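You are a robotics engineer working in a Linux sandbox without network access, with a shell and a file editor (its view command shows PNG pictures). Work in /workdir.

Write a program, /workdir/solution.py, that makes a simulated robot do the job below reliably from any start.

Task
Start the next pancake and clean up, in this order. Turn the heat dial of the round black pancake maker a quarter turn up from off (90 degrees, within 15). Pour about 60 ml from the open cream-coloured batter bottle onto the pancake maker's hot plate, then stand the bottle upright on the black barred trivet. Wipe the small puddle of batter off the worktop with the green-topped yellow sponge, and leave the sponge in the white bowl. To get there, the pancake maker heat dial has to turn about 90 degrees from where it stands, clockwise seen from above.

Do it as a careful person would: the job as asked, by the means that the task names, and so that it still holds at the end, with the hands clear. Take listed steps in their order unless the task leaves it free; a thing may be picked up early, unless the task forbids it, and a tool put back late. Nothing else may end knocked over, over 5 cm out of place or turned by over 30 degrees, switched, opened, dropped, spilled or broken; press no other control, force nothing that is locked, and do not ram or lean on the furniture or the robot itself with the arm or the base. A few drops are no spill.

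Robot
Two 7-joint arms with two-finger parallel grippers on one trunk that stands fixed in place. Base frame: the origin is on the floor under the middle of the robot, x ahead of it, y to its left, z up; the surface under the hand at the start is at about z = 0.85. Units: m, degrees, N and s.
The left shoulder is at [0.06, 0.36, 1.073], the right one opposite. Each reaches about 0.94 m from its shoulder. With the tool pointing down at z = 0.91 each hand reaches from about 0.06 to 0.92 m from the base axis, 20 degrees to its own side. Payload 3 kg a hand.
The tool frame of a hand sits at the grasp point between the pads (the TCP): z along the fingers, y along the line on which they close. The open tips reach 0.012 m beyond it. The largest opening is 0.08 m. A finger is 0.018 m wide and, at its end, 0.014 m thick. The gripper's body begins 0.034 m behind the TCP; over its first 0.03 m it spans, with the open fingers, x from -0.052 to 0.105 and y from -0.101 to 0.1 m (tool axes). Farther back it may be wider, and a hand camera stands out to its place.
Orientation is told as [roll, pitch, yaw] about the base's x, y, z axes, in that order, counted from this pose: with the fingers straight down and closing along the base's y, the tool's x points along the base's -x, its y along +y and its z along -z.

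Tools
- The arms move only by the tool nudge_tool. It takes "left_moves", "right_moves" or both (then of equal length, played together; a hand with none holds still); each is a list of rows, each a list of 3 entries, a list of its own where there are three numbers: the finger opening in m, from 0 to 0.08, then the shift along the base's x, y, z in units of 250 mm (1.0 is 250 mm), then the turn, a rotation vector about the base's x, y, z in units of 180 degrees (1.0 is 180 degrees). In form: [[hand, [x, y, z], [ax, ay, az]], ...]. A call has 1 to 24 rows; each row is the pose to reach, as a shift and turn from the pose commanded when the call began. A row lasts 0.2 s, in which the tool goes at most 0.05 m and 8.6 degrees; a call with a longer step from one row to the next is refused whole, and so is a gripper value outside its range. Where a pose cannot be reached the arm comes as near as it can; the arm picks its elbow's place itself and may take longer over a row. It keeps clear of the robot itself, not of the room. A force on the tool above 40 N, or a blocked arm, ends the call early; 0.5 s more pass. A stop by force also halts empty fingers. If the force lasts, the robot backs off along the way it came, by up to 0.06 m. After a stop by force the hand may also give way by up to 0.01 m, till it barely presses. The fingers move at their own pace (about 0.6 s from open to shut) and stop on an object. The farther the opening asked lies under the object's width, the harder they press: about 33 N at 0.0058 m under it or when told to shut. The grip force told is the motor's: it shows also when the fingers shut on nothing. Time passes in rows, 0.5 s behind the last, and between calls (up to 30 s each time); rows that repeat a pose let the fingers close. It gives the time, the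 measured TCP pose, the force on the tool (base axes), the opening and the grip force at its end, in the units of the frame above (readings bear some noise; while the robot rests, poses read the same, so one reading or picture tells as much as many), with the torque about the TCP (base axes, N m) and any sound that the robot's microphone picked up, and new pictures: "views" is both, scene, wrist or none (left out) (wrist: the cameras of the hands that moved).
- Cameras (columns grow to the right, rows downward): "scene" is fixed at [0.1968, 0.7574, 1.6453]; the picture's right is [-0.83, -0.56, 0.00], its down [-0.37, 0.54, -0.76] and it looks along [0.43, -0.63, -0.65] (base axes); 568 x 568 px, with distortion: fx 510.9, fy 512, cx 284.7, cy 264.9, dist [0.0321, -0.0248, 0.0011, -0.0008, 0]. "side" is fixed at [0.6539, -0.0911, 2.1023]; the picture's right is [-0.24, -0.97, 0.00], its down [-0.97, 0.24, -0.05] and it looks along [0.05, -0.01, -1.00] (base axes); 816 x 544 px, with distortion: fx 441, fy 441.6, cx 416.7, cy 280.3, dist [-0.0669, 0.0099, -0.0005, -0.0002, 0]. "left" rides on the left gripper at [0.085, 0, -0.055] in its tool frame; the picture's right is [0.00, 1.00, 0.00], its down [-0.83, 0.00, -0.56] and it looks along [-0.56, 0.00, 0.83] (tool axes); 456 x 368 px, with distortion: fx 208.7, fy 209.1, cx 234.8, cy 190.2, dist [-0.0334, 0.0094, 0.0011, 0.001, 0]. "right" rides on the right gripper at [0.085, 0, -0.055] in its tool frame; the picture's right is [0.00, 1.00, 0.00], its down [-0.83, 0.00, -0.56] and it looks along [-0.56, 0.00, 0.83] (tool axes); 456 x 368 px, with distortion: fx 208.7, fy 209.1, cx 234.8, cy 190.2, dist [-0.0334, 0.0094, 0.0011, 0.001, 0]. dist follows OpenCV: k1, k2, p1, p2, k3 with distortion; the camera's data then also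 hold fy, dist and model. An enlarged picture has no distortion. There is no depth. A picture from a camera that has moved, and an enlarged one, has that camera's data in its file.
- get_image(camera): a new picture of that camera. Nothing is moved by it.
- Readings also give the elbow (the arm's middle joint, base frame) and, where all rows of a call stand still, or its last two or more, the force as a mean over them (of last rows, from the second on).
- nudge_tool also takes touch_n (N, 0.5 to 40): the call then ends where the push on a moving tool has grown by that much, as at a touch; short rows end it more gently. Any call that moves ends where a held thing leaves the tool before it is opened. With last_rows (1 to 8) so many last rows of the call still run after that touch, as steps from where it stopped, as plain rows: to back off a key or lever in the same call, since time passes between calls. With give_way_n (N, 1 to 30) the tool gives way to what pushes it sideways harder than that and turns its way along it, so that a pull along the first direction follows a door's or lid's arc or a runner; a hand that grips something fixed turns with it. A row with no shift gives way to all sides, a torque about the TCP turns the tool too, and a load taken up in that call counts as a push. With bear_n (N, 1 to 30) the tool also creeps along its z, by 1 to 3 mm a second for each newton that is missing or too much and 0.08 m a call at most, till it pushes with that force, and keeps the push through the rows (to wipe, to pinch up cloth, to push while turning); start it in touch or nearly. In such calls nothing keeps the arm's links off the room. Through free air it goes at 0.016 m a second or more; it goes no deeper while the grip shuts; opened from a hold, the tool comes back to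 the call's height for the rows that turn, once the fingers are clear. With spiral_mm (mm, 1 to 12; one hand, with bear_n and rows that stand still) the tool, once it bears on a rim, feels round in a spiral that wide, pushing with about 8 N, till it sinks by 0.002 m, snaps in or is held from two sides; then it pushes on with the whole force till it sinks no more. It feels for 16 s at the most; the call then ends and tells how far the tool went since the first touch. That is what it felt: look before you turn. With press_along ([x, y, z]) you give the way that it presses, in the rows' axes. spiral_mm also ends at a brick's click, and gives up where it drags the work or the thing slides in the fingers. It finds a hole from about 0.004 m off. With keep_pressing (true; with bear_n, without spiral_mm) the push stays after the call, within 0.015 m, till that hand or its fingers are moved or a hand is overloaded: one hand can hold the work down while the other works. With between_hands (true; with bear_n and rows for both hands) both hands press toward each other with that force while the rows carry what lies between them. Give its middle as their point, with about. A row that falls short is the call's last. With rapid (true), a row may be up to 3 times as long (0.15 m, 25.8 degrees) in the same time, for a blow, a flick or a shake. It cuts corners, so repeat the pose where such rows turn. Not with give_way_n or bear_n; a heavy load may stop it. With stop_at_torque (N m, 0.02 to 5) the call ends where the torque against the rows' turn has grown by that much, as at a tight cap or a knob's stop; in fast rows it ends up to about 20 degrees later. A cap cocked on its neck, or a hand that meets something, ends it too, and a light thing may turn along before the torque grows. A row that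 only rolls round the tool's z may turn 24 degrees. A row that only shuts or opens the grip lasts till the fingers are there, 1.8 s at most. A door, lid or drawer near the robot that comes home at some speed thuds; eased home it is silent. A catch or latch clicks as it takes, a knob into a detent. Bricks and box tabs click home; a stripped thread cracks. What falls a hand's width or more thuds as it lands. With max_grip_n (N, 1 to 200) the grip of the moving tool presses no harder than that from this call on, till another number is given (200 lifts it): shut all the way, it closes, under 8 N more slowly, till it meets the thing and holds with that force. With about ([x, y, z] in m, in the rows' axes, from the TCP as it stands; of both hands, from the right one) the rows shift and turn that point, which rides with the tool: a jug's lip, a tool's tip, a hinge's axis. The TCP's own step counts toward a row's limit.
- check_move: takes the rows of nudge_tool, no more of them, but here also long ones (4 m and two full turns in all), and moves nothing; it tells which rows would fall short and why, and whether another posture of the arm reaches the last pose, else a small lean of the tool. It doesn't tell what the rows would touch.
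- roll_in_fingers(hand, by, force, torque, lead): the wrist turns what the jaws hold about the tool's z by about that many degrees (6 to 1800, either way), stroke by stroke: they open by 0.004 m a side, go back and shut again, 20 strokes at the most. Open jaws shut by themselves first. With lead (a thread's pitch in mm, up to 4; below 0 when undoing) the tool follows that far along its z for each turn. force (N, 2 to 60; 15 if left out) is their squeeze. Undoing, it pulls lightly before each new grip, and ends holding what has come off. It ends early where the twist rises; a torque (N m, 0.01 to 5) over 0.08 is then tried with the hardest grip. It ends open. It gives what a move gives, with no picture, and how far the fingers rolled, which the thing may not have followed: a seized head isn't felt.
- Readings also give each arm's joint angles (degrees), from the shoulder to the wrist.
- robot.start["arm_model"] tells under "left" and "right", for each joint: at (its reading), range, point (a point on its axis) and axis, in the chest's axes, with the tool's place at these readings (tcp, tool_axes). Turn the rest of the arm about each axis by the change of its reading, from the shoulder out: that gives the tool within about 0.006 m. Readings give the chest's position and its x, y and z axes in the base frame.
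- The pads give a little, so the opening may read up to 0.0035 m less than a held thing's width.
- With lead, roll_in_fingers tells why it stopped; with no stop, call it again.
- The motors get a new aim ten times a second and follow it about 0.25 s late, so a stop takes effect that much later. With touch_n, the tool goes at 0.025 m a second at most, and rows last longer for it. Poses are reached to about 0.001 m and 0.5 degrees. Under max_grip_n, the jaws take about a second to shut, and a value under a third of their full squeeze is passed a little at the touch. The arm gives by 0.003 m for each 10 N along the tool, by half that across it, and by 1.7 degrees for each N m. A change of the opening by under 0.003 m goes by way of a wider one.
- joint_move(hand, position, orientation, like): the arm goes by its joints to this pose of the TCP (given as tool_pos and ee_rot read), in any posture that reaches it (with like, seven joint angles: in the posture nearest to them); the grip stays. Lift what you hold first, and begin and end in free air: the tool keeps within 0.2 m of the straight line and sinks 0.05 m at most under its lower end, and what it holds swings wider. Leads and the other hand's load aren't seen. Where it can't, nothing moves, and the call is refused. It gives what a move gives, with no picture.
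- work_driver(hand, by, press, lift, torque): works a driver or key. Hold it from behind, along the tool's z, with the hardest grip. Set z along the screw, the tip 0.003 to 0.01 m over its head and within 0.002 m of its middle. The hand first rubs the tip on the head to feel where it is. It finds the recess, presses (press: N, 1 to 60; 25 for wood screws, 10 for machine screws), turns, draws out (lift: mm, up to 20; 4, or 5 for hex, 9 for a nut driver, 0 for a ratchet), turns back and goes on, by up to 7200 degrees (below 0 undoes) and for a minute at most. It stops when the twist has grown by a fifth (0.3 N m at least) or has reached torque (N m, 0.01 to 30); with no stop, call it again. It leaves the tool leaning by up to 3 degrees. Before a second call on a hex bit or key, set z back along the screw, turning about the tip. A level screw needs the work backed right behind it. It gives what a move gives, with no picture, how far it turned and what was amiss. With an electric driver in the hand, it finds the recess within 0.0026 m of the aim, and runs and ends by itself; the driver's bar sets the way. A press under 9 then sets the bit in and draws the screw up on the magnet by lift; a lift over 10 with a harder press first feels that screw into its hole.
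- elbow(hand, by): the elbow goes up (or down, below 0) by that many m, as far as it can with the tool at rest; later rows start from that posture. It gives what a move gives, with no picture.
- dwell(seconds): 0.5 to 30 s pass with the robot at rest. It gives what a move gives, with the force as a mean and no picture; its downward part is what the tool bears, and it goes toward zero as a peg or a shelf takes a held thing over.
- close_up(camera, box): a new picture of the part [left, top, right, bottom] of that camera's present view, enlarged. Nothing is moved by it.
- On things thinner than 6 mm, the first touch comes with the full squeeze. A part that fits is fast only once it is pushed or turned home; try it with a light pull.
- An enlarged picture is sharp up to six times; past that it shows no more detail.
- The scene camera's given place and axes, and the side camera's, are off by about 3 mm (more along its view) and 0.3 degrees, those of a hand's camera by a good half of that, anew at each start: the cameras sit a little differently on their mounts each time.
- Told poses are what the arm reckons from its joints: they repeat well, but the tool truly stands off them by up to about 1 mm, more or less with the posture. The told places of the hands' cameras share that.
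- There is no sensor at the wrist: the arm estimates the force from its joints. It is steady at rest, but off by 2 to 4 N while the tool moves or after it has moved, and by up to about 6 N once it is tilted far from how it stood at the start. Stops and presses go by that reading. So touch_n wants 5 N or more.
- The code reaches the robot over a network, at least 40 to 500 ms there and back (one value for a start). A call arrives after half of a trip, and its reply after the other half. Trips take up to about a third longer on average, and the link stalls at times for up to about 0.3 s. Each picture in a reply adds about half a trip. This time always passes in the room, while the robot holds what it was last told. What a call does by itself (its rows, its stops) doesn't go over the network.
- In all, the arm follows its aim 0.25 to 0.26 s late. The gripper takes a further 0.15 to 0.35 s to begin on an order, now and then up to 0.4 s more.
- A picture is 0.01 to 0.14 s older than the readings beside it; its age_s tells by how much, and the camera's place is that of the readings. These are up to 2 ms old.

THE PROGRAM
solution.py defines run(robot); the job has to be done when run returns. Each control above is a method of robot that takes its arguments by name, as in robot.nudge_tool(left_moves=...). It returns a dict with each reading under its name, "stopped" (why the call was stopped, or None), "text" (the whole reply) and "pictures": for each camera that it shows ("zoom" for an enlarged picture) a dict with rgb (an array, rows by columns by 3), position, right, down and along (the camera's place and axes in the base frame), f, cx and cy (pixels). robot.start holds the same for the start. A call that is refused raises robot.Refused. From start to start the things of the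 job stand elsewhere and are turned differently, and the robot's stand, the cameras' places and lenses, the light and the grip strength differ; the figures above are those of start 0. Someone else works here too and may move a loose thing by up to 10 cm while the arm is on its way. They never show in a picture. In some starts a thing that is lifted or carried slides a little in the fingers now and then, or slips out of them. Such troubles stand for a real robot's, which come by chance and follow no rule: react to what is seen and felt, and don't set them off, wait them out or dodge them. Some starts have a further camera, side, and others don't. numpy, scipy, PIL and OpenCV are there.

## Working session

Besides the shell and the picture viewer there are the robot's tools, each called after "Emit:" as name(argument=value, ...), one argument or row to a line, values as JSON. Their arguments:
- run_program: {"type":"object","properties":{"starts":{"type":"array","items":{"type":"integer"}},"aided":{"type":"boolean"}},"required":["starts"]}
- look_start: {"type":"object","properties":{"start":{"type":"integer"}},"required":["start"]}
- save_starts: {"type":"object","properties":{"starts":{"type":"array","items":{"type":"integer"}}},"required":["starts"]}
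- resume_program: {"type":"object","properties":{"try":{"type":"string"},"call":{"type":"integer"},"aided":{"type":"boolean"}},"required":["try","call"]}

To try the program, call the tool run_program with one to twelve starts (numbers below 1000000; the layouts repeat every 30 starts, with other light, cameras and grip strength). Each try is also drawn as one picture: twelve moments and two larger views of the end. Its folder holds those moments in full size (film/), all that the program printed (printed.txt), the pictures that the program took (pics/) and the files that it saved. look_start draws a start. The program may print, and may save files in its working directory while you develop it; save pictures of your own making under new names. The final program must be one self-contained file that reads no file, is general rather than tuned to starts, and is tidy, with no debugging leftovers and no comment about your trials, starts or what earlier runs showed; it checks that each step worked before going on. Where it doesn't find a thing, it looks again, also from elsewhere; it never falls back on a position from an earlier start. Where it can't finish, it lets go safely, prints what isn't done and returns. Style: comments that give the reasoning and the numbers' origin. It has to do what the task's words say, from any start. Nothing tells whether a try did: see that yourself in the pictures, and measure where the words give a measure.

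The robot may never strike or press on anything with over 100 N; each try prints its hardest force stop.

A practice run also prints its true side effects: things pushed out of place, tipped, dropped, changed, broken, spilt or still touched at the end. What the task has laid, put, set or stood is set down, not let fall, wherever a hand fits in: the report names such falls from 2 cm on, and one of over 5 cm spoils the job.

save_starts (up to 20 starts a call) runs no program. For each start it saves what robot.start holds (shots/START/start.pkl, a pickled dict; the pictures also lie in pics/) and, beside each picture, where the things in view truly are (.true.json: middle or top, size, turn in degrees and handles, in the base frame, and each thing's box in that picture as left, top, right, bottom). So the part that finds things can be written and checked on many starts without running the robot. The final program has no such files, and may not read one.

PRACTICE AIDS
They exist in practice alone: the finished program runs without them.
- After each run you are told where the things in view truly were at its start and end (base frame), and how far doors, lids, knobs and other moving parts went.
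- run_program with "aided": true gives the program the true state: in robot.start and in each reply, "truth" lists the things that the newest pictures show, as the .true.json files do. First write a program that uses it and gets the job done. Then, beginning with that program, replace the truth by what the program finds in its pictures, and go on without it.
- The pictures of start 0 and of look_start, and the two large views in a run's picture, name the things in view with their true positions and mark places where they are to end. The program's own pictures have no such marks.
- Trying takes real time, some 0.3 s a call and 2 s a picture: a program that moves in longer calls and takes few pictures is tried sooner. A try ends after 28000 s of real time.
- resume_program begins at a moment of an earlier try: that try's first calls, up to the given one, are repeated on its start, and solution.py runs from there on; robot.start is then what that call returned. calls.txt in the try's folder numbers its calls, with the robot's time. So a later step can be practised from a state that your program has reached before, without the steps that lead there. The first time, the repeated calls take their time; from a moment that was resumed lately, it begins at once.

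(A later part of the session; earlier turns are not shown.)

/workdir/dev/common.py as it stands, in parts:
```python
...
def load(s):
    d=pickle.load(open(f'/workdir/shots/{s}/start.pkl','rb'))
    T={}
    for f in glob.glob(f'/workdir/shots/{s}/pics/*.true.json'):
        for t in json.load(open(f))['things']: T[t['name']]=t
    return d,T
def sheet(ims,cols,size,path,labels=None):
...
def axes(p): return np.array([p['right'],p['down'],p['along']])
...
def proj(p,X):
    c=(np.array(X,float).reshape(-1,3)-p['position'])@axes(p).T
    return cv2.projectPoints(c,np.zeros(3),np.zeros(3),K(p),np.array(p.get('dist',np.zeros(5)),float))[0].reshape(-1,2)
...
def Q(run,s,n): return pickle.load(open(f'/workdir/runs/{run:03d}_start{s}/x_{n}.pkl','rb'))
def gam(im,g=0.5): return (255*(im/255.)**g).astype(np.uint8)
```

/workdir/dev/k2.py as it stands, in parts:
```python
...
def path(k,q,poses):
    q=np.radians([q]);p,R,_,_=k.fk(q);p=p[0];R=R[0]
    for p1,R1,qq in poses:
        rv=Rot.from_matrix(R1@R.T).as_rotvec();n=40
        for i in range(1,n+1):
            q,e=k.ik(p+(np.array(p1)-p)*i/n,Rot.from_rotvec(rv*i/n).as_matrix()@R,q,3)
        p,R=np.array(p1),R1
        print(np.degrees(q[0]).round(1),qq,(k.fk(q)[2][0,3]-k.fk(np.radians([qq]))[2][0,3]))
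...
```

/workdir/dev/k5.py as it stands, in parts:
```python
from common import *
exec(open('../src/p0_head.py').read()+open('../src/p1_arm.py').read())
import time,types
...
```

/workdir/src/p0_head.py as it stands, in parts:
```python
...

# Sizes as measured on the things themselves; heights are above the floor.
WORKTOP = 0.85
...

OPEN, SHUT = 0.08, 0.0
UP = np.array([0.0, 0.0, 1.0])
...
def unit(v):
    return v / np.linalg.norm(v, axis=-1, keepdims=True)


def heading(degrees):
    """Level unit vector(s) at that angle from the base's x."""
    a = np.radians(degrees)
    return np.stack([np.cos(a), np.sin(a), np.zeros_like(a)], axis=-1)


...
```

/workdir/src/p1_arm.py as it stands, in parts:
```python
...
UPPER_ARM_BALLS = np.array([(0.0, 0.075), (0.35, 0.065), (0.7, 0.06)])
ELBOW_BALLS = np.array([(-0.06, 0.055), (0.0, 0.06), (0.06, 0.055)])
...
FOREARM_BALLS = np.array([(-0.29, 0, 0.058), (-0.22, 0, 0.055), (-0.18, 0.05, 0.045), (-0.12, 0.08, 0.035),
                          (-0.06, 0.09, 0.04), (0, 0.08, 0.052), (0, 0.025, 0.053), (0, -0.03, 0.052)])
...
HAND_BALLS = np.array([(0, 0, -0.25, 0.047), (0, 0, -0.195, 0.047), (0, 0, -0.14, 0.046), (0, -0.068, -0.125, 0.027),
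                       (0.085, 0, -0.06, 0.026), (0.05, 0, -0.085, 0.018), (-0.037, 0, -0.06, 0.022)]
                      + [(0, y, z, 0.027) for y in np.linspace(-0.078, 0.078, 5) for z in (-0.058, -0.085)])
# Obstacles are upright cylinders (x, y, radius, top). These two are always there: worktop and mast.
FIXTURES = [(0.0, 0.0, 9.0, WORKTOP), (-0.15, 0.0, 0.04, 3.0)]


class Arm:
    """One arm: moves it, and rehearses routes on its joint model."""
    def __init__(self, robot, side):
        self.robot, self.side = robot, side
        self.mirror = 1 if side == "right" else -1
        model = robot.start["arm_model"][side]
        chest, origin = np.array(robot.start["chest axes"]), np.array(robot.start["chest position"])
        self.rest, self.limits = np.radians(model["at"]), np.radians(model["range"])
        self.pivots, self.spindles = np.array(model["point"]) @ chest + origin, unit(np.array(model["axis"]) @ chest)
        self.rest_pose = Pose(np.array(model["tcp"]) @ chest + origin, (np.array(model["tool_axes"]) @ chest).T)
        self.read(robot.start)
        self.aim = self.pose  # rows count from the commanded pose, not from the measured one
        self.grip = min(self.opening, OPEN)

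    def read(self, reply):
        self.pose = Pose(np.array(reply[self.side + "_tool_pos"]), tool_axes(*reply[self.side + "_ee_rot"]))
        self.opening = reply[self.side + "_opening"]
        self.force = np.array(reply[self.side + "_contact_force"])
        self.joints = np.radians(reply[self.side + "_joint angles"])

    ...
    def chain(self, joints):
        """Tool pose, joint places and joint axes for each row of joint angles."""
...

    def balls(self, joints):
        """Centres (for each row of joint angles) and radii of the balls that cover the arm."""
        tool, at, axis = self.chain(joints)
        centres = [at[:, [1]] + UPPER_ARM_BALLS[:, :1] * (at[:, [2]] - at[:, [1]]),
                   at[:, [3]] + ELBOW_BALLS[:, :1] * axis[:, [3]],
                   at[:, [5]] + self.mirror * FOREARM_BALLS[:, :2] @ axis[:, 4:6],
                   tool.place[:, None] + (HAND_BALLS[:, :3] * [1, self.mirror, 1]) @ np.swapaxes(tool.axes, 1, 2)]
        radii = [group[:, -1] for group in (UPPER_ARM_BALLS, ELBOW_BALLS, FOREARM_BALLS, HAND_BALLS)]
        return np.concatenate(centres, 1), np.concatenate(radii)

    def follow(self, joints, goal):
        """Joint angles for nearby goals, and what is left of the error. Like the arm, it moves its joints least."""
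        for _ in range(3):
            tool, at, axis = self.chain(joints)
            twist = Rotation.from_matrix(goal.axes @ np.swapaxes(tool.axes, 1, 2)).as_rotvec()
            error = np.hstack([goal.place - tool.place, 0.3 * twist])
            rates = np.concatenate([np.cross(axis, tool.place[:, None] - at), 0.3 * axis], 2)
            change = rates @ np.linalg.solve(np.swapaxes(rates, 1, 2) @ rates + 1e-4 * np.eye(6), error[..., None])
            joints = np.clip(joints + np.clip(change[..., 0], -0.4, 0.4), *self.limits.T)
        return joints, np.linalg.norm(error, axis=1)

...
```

View /workdir/view/a.png

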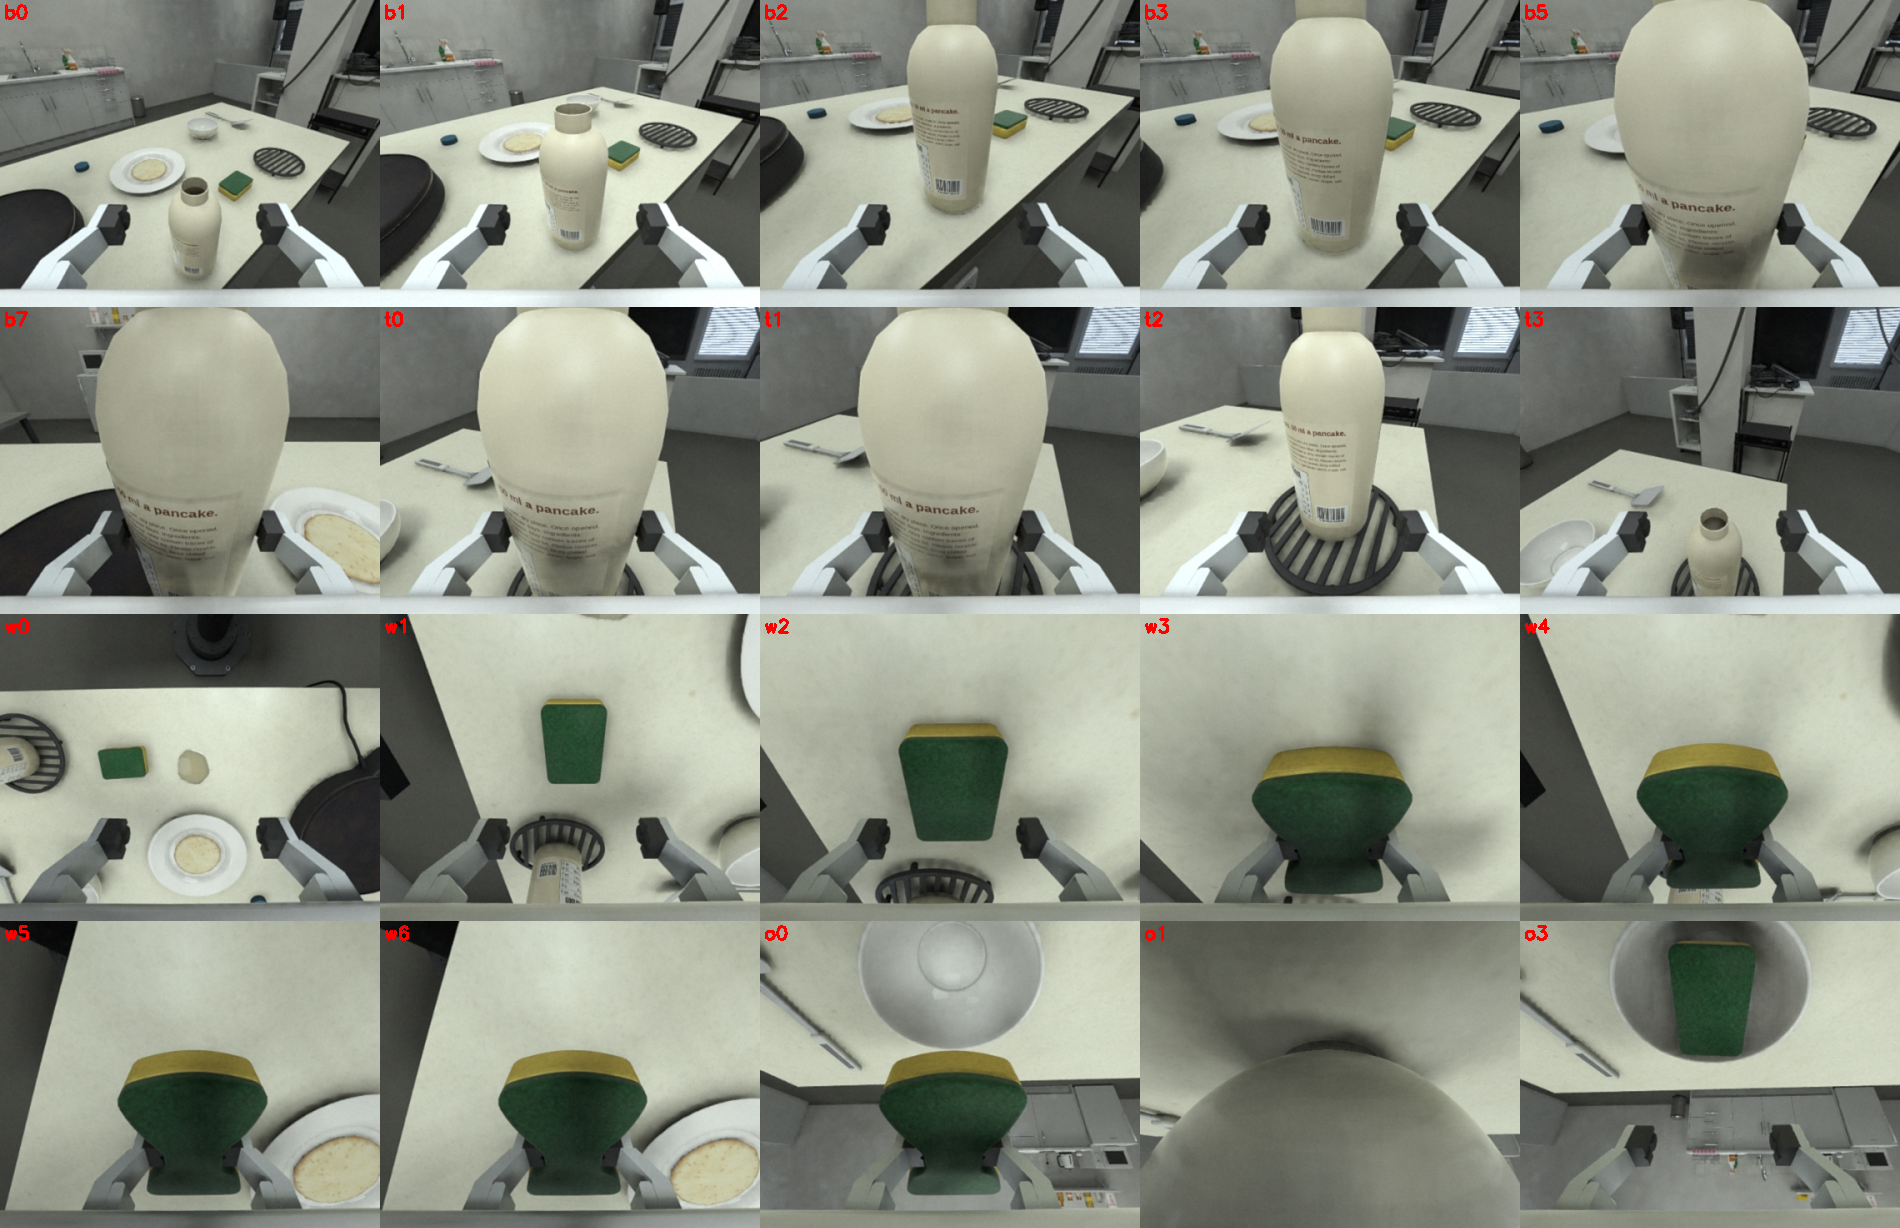

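View /workdir/view/b.png

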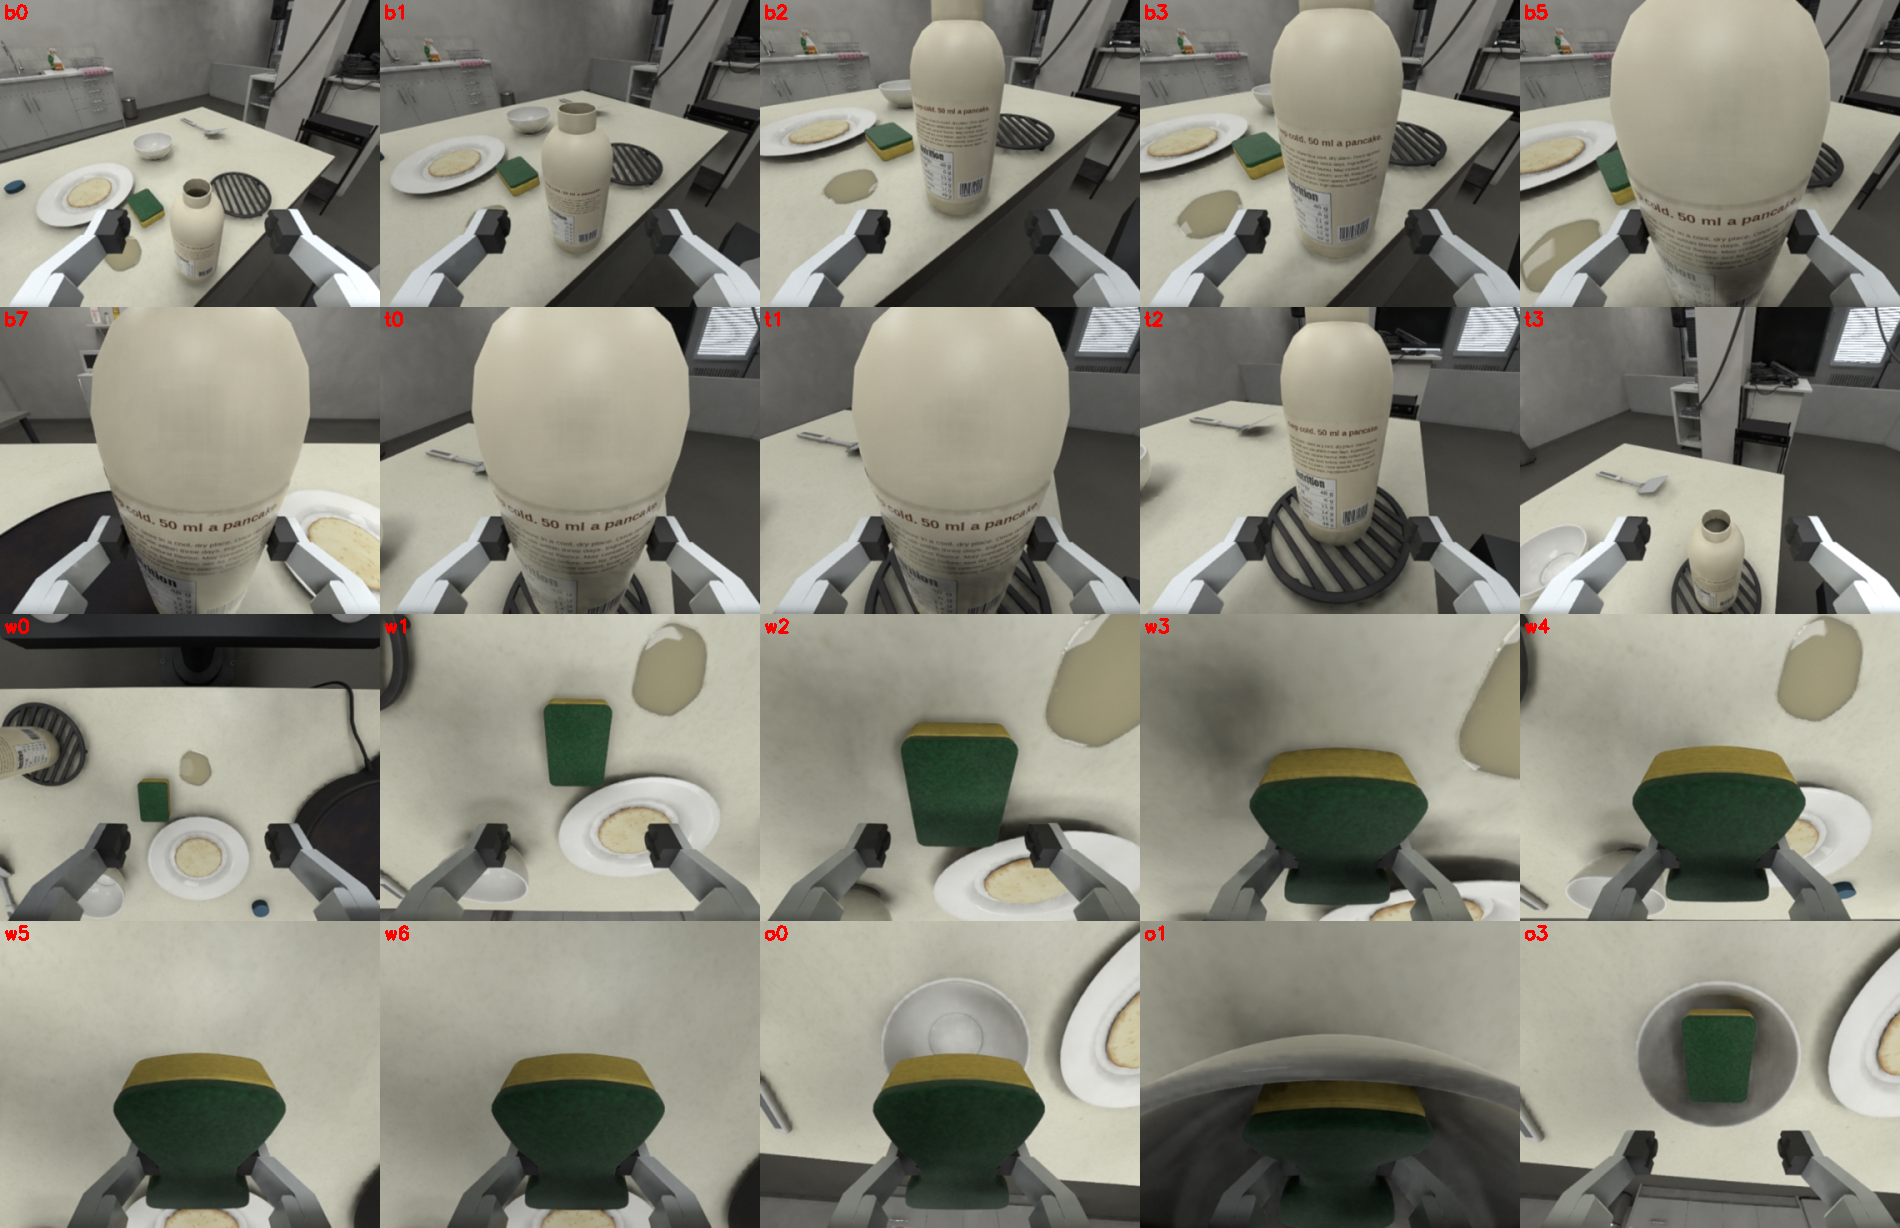

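```bash
cd /workdir && cat > /tmp/v.py <<'EOF'
import sys;sys.path.insert(0,'dev')
from common import *
ims=[]
ax=np.array([.38,-.116,-.918]);ax/=np.linalg.norm(ax)
side=np.array([np.cos(np.radians(73)),np.sin(np.radians(73)),0]);up=np.cross(ax,side)
print(up)
g=np.arange(-.05,.05,.0004);A,B=np.meshgrid(-g,-g)
for t in ('d0z','d1z'):
  for s in [1,3,6,7,8,9,10,11,12,13,19,26]:
    p=Q(13,s,t+'_left');pv=np.array(p['T']['pancake maker heat dial']['pivot'])
    X=pv+A[...,None]*side+B[...,None]*up-ax*0.002
    ims.append(gam(cv2.remap(p['rgb'],proj(p,X).reshape(*A.shape,2).astype(np.float32),None,1),.7))
ims+=[Q(13,s,'d0_left')['rgb'] for s in (1,3,6)]+[Q(13,s,'d0z_left')['rgb'] for s in (1,3,6)]
sheet(ims,6,(250,250),'view/a.png')
# bottle profile: rectify on the upright plane through the axis
ims=[]
for s,t in [(11,'b2'),(13,'b2'),(6,'t2'),(19,'t2'),(11,'b1')]:
    p=Q(13,s,t+'_right');b=p['T']['batter bottle'];c=np.array(b['centre']);c[2]-=.106
    d=np.array(p['position'])-c;ez=d[2];d[2]=0;D=np.linalg.norm(d);d/=D;n=np.cross([0,0,1],d)
    R,H=np.meshgrid(np.arange(-.05,.05,.00033),np.arange(.22,-.01,-.00033))
    cs=np.abs(R)/D
    X=c+(np.abs(R)*cs)[...,None]*d+(R*np.sqrt(1-cs**2))[...,None]*n+H[...,None]*[0,0,1]
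    im=cv2.remap(p['rgb'],proj(p,X).reshape(*R.shape,2).astype(np.float32),None,1)
    for h in np.arange(0,.221,.01):
        for r in np.arange(-.04,.041,.01): cv2.circle(im,(int(round((r+.05)/.00033)),int(round((.22-h)/.00033))),1,(255,0,0) if round(h*100)%5 else (0,0,255),-1)
    ims.append(im)
sheet(ims,5,(304,697),'view/b.png')
EOF
python3 /tmp/v.py
```

```text
[ 0.87763329 -0.26831942  0.39719575]
```

View /workdir/view/a.png

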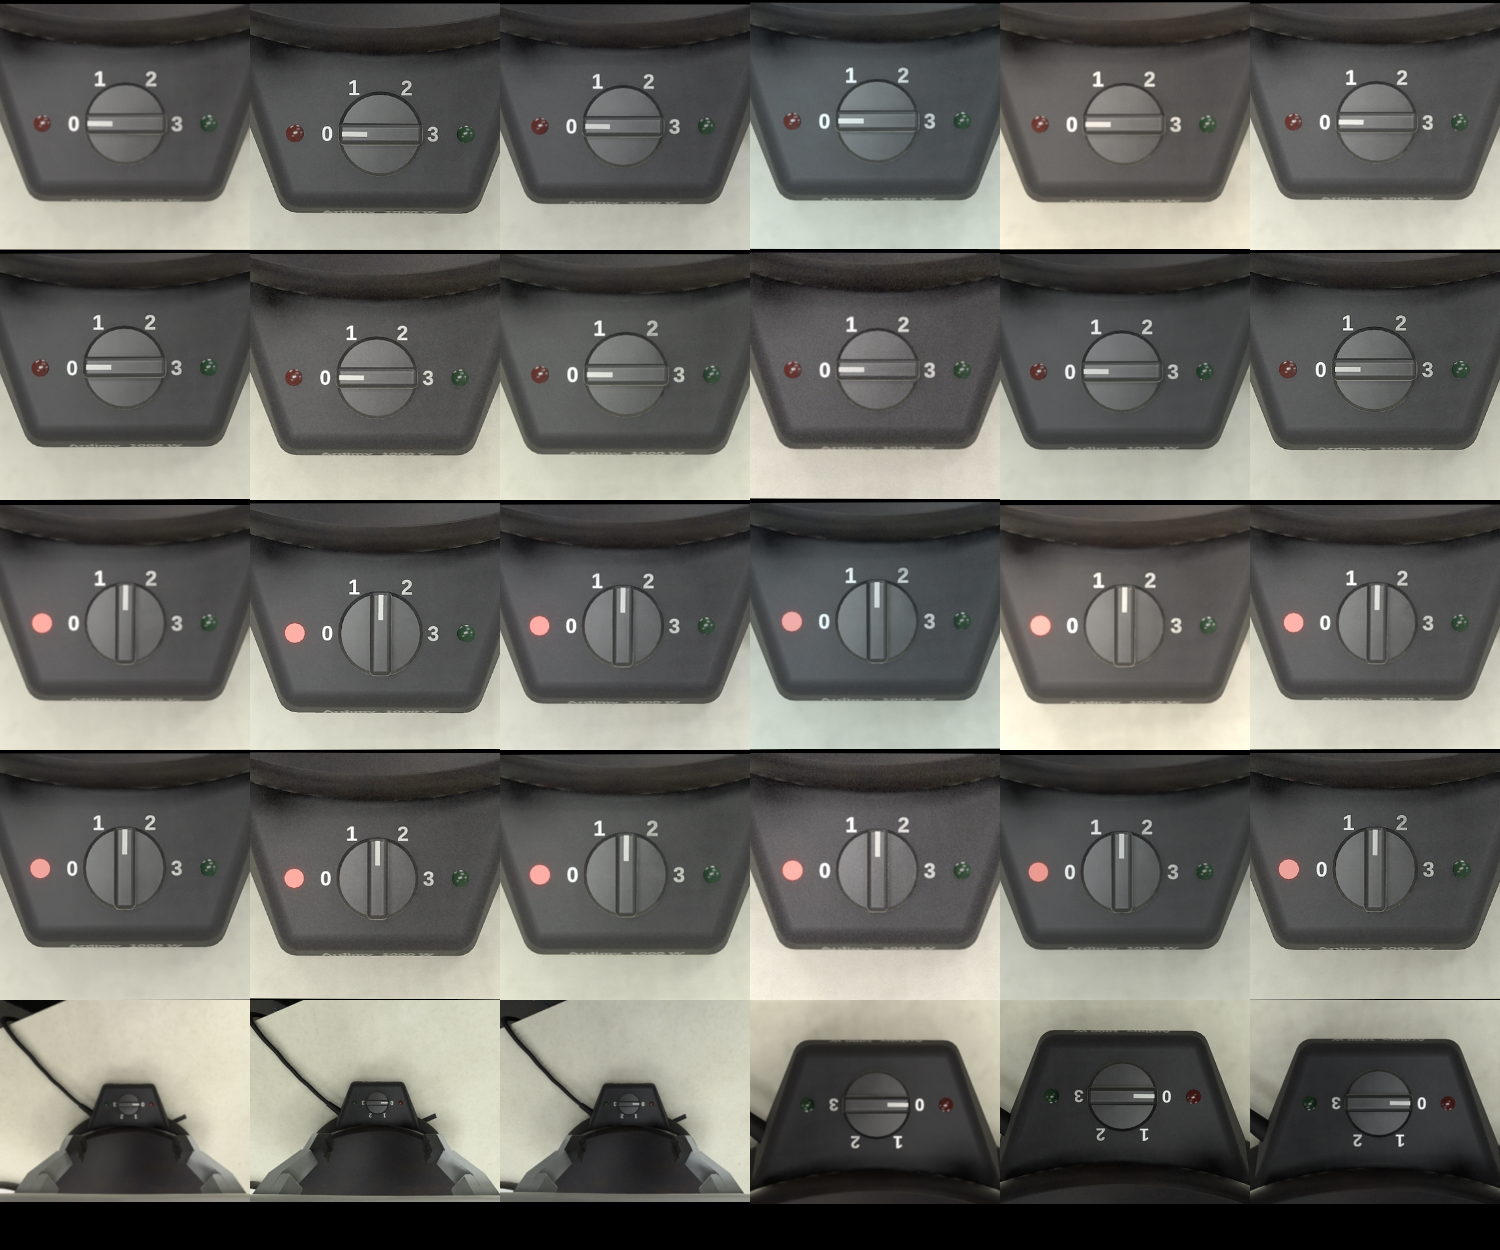

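View /workdir/view/b.png

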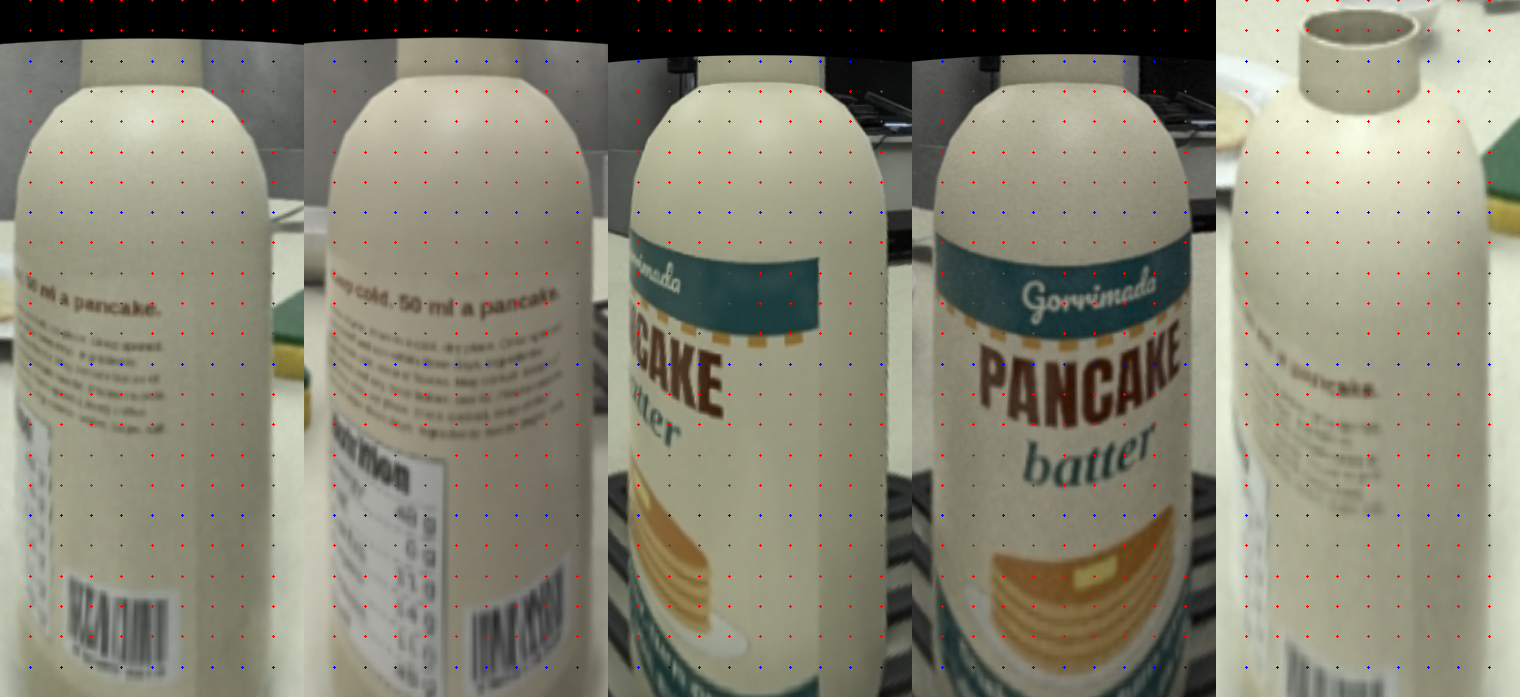

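```bash
cd /workdir && python3 - <<'EOF'
import re
s=open('src/p1_arm.py').read()
s=s.replace('''# Obstacles are upright''','''# Finger: place in the tool frame with y counted from the pad's face, radius.
FINGER_BALLS = np.array([(x, y, z, r) for x in (-0.004, 0.004) for y, z, r in
                         [(0.007, 0.005, 0.008), (0.009, -0.006, 0.009), (0.013, -0.017, 0.01), (0.014, -0.03, 0.014)]])
# Obstacles are upright''')
s=s.replace('''        self.grip = min(self.opening, OPEN)
''','''        self.grip = min(self.opening, OPEN)
        self.load = NOTHING  # balls in the tool frame that cover what the hand holds
''')
s=s.replace('''FIXTURES = [(0.0, 0.0, 9.0, WORKTOP), (-0.15, 0.0, 0.04, 3.0)]
''','''FIXTURES = [(0.0, 0.0, 9.0, WORKTOP), (-0.15, 0.0, 0.04, 3.0)]
NOTHING = np.zeros((0, 4))
''')
a=s.index('    def balls(');b=s.index('    def follow(')
s=s[:a]+'''    def balls(self, joints):
        """For each row of joint angles, the balls (x, y, z, radius) that cover arm, hand, fingers and load."""
        tool, at, axis = self.chain(joints)
        finger = FINGER_BALLS + [0, self.opening / 2, 0, 0]
        hand = np.vstack([HAND_BALLS * [1, self.mirror, 1, 1], finger, finger * [1, -1, 1, 1], self.load])
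        centres = np.hstack([at[:, [1]] + UPPER_ARM_BALLS[:, :1] * (at[:, [2]] - at[:, [1]]),
                             at[:, [3]] + ELBOW_BALLS[:, :1] * axis[:, [3]],
                             at[:, [5]] + self.mirror * FOREARM_BALLS[:, :2] @ axis[:, 4:6],
                             tool.place[:, None] + hand[:, :3] @ np.swapaxes(tool.axes, 1, 2)])
        radii = np.hstack([group[:, -1] for group in (UPPER_ARM_BALLS, ELBOW_BALLS, FOREARM_BALLS, hand)])
        return np.dstack([centres, np.tile(radii, (len(joints), 1))])

    def body(self):
        return self.balls(self.joints[None])[0]

'''+s[b:]
open('src/p1_arm.py','w').write(s)
EOF
cat > src/p2_see.py <<'EOF'
# ---------------------------------------------------------------- seeing

# A tone is the logarithm of red, green and blue over the worktop's, which cancels exposure and colour cast.
# These weights turn a tone into how much lighter, yellower or greener than the worktop it is.
LIGHT, YELLOW, GREEN = np.array([1, 1, 1]) / 3, np.array([0.5, 0.5, -1]), np.array([-1, 1, 0])

# Round things are known by their rim. Contrast weighs the step in tone across it, so that a clear step counts 1.
Disc = namedtuple("Disc", "radius top contrast")
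DISCS = {"pancake maker": Disc(0.156, HOT_PLATE_TOP, -LIGHT / 0.8), "trivet": Disc(0.09, TRIVET_TOP, -LIGHT / 0.4),
         "bowl": Disc(0.075, 0.918, -YELLOW / 0.08), "dinner plate": Disc(0.128, 0.872, -YELLOW / 0.08)}
# Middle and half sides of the part of the worktop that the arms can reach.
WORK_AREA = (np.array([0.67, -0.03]), np.array([0.42, 0.7]))


class View:
    """A picture, less what the given balls hide, that tells the tone at points of the room."""

    def __init__(self, picture, balls):
        self.eye = np.array(picture["position"])
        self.axes = np.array([picture["right"], picture["down"], picture["along"]])
        self.focal = np.array([picture["f"], picture.get("fy", picture["f"])])
        self.middle, self.lens = np.array([picture["cx"], picture["cy"]]), np.array(picture.get("dist", np.zeros(5)))
        colours = np.log(cv2.GaussianBlur(picture["rgb"].astype(np.float32), (0, 0), 0.7) + 5)

        flat = (np.dstack(np.indices(colours.shape[:2])[::-1]) - self.middle) / self.focal
        flat = cv2.undistortPoints(flat.reshape(-1, 1, 2), np.eye(3), self.lens).reshape(flat.shape)
        self.field = np.max(np.sum(flat ** 2, -1))
        rays = unit(flat @ self.axes[:2] + self.axes[2])
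        for offset, radius in zip(balls[:, :3] - self.eye, balls[:, 3] + 0.004):  # 4 mm for the camera's error
            if offset @ offset > max(radius, 0.05) ** 2:  # nearer balls are the camera's own housing
                colours[rays @ offset > np.sqrt(offset @ offset - radius ** 2)] = np.nan

        # The worktop is the commonest of the bright colours in the work area.
        ground = self.eye[:2] + rays[..., :2] * (WORKTOP - self.eye[2]) / np.minimum(rays[..., 2:], -1e-3)
        seen = colours[np.all(np.abs(ground - WORK_AREA[0]) < WORK_AREA[1], -1) & np.isfinite(colours[..., 0])]
        if len(seen):
            colours -= np.median(seen[seen[:, 1] > np.percentile(seen[:, 1], 90) - 0.25], 0)
        self.tones = colours

    def pixels(self, points):
        local = (points - self.eye) @ self.axes.T
        x, y = np.moveaxis(local[..., :2] / np.maximum(local[..., 2:], 1e-3), -1, 0)
        k1, k2, p1, p2, k3 = self.lens
        r2 = x * x + y * y
        radial = 1 + r2 * (k1 + r2 * (k2 + r2 * k3)) + 2 * (p1 * y + p2 * x)
        pixels = np.stack([x * radial + p2 * r2, y * radial + p1 * r2], -1) * self.focal + self.middle
        return np.where((r2 <= self.field)[..., None], pixels, -9).astype(np.float32)

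    def tone(self, points):
        """Tones for a table of points; not a number where a point is hidden or outside the picture."""
        return cv2.remap(self.tones, self.pixels(points), None, cv2.INTER_LINEAR, borderValue=[np.nan] * 3)


def grid(area, step, z):
    """A level table of points over an area, which is given by its middle and half sides."""
    middle, half = area[0], np.round(np.broadcast_to(area[1], 2) / step)
    x, y = np.mgrid[-half[0]:half[0] + 1, -half[1]:half[1] + 1] * step
    return np.dstack([x + middle[0], y + middle[1], np.full_like(x, z)])


def peak(points, scores):
    """The middle of the best-scoring patch, and its score."""
    patches, _ = ndimage.label(scores >= scores.max() - 0.02)
    return points[patches == patches.flat[scores.argmax()]].mean(0), scores.max()


def largest_patch(mask):
    patches, count = ndimage.label(mask)
    return patches == 1 + np.argmax(np.bincount(patches.ravel())[1:]) if count else mask


def rim_steps(view, disc, centres):
    """The step in tone across the rim at 36 spokes, for a disc at each of the centres."""
    spokes = heading(np.arange(0.0, 360.0, 10.0))
    inner, outer = (view.tone(centres.reshape(-1, 1, 3) + (disc.radius + d) * spokes) for d in (-0.005, 0.007))
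    return np.clip((inner - outer) @ disc.contrast, -1, 1)


def outline_steps(view, feet, width):
    """How clear an edge is seen along the outline of an upright bottle, for each place of its foot."""
    feet = feet.reshape(-1, 1, 3)
    radius, height, slope = np.tile(BOTTLE_PROFILE, (2, 1)).T
    to_eye = view.eye - feet
    # The outline is where the line of sight grazes the wall.
    cosine = (radius + slope * (to_eye[..., 2] - height)) / np.hypot(to_eye[..., 0], to_eye[..., 1] + 1e-9)
    aside = np.arccos(np.clip(cosine, -1, 1)) * np.repeat([1, -1], len(BOTTLE_PROFILE))
    outward = heading(np.degrees(np.arctan2(to_eye[..., 1], to_eye[..., 0]) + aside))
    wall = feet + radius[:, None] * outward + height[:, None] * UP
    across = unit(outward - slope[:, None] * UP) * width
    deep, inner, outer = (view.tone(wall + k * across) for k in (-2, -1, 1))
    # An edge stands out from the shading within, and above its label the bottle is cream.
    edge = np.linalg.norm(outer - inner, axis=-1) - np.linalg.norm(inner - deep, axis=-1)
    cream = (inner @ LIGHT > -0.7) & (inner @ YELLOW > -0.04) & (np.abs(inner @ GREEN) < 0.12)
    steps = np.tanh(np.maximum(edge, 0) / 0.15) * np.where(height > LABEL_TOP, cream, 1)
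    return np.where(np.abs(cosine) < 1, steps, np.nan)


def best_match(views, steps_at, points, enough):
    """The point with the best mean step in all views. A mean over fewer than enough steps is marked down."""
    scores = []
    for part in np.array_split(points.reshape(-1, 3), 1 + points.size // 30000):
        steps = np.hstack([steps_at(view, part) for view in views])
        scores.append(np.nansum(steps, 1) / np.maximum(np.isfinite(steps).sum(1), enough))
    return peak(points, np.hstack(scores).reshape(points.shape[:-1]))


def find_disc(views, area, disc):
    centre, score = best_match(views, lambda view, at: rim_steps(view, disc, at), grid(area, 0.004, disc.top), 20)
    return centre, score


def find_bottle(views, area, z=WORKTOP):
    foot, score = best_match(views, lambda view, at: outline_steps(view, at, 0.004), grid(area, 0.004, z), 30)
    foot, s2 = best_match(views, lambda view, at: outline_steps(view, at, 0.0015), grid((foot, 0.012), 0.001, z), 30)
    return foot, score, s2
EOF
python3 - <<'EOF'
s=open('/workdir/src/p0_head.py').read()
a=s.index('# Sizes as measured');b=s.index('OPEN, SHUT')
s=s[:a]+'''# Sizes of the things themselves; tops are heights above the floor.
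WORKTOP, HOT_PLATE_TOP, TRIVET_TOP = 0.85, 0.916, 0.868
DIAL_FROM_MIDDLE, DIAL_HEIGHT, DIAL_LEAN = 0.181, 0.888, 23.4
SPONGE_LENGTH, SPONGE_WIDTH, SPONGE_THICKNESS = 0.09, 0.06, 0.032
BOTTLE_RADIUS, BOTTLE_HEIGHT, LABEL_TOP = 0.042, 0.212, 0.143
# Points on the bottle's body, shoulder and neck: radius, height over the foot, change of radius with height.
BOTTLE_PROFILE = np.array([(BOTTLE_RADIUS, h, 0) for h in np.linspace(0.02, 0.148, 9)]
                          + [(0.0413, 0.157, -0.11), (0.039, 0.168, -0.37), (0.0365, 0.175, -0.37),
                             (0.033, 0.1812, -0.89), (0.029, 0.1857, -0.89)]
                          + [(0.02, h, 0) for h in (0.197, 0.203, 0.209)])

'''+s[b:]
open('/workdir/src/p0_head.py','w').write(s)
EOF
cat > dev/h.py <<'EOF'
import sys,time,types,glob,os
sys.path.insert(0,'/workdir/dev')
from common import *
for f in ('p0_head','p1_arm','p2_see'): exec(open(f'/workdir/src/{f}.py').read())
def arms(start):
    r=types.SimpleNamespace(start=start);return Arm(r,'left'),Arm(r,'right')
def V(run,s,tag,extra=None):
    p=Q(run,s,tag);L,A=arms(Q(run,s,'start'));L.joints,A.joints,L.opening,A.opening=p['jl'],p['jr'],p['ol'],p['orr']
    B=[L.body(),A.body()]
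    if extra is not None: B.append(extra(p))
    v=View(p,np.vstack(B));v.p=p;v.T=p['T'];return v
def bottle_of(p):
    c=np.array(p['T']['batter bottle']['centre'])
    return np.array([(*c[:2],c[2]-.106+h,r) for h,r in [(h,.045) for h in np.linspace(.015,.16,6)]+[(.2,.024)]])
def sponge_of(p):
    P,R=p['tr'];return np.array([(*(P+R@[x,y,.008]),.024) for x in(-.03,0,.03) for y in(-.015,.015)])
def show(v): return np.where(np.isnan(v.tones),(v.p['rgb']*[1,.5,.5]),np.clip(np.exp(np.nan_to_num(v.tones))*200,0,255)).astype(np.uint8)
def true_of(T,n):
    if n=='pancake maker': return np.array(T[n]['centre'])+.023*heading(-17)
    if n=='dinner plate': return np.array(T['pancake maker']['centre'])+[.096,-.395,0]
    return np.array(T[{'bowl':'cereal bowl','bottle':'batter bottle'}.get(n,n)]['centre'])
EOF
cat > /tmp/t.py <<'EOF'
exec(open('/workdir/dev/h.py').read())
ims=[show(V(13,11,t,e)) for t,e in [('s1_scene',bottle_of),('s1_left',bottle_of),('b2_right',None),('t0_right',bottle_of),('t0_scene',bottle_of),('t0_left',bottle_of),('w5_right',sponge_of),('o0_right',sponge_of)]]
sheet(ims,4,(456,368),'view/a.png')
for s in [1,3,6,7,8,9,10,11,12,13,19,26]:
    t=time.time();vs=[V(13,s,'s1_'+c) for c in('left','right','scene')];T=vs[-1].T;o=f'{s:3d} {time.time()-t:.1f}s'
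    for n,d in DISCS.items():
        c,sc=find_disc(vs,WORK_AREA,d);o+=f' | {n[:5]} {((c-true_of(T,n))[:2]*1000).round()} {sc:.2f}'
    c,sc,s2=find_bottle(vs,WORK_AREA);o+=f' | bot {((c-true_of(T,"bottle"))[:2]*1000).round()} {sc:.2f} {s2:.2f}'
    print(o,f'{time.time()-t:.1f}s')
EOF
python3 /tmp/t.py
```

```text
  1 0.5s | panca [-3. -4.] 0.56 | trive [ 4. -3.] 0.79 | bowl [ 0. -5.] 0.67 | dinne [ 1. -4.] 0.82 | bot [-1. -6.] 0.71 0.57 15.3s
  3 0.5s | panca [-5. -4.] 0.64 | trive [ 2. -2.] 0.79 | bowl [-3. -2.] 0.58 | dinne [-3.  0.] 0.85 | bot [-6. -3.] 0.72 0.64 13.7s
  6 0.4s | panca [-7. -0.] 0.51 | trive [3. 8.] 0.73 | bowl [-1.  6.] 0.58 | dinne [-1.  4.] 0.77 | bot [0. 7.] 0.75 0.68 14.5s
  7 0.4s | panca [-1. -0.] 0.54 | trive [1. 2.] 1.00 | bowl [-586.  528.] 0.75 | dinne [3. 6.] 0.69 | bot [ 1. 12.] 0.75 0.52 14.7s
  8 0.5s | panca [-3. -0.] 0.53 | trive [2. 0.] 0.92 | bowl [ 2. -5.] 0.56 | dinne [ 2. -3.] 0.81 | bot [ -2. -10.] 0.70 0.61 23.4s
  9 0.7s | panca [-5. -2.] 0.54 | trive [16. -3.] 0.61 | bowl [ 4. -1.] 0.47 | dinne [ 1. -2.] 0.66 | bot [-1.  8.] 0.68 0.46 18.2s
 10 0.4s | panca [-13.   4.] 0.56 | trive [-1.  1.] 0.66 | bowl [-2.  0.] 0.48 | dinne [-3.  0.] 0.62 | bot [ -6. -20.] 0.57 0.45 13.7s
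 11 0.4s | panca [-11.  -2.] 0.47 | trive [1. 2.] 0.92 | bowl [-1. -0.] 0.51 | dinne [-1. -2.] 0.73 | bot [ -3. -14.] 0.65 0.51 14.0s
 12 0.4s | panca [1. 2.] 0.60 | trive [3. 5.] 0.72 | bowl [0. 1.] 0.61 | dinne [0. 1.] 0.83 | bot [-1.  3.] 0.73 0.70 13.6s
 13 0.4s | panca [-1. -2.] 0.54 | trive [1. 2.] 0.98 | bowl [1. 1.] 0.67 | dinne [1. 2.] 0.72 | bot [-3. 10.] 0.70 0.53 14.0s
 19 0.4s | panca [-5.  2.] 0.69 | trive [0. 2.] 0.62 | bowl [-2. -3.] 0.63 | dinne [-1.  2.] 0.74 | bot [-164.  -81.] 0.63 0.62 13.9s
 26 0.5s | panca [0. 2.] 0.69 | trive [4. 0.] 0.88 | bowl [0. 1.] 0.58 | dinne [5. 0.] 0.80 | bot [ 1. 12.] 0.65 0.49 14.5s
```

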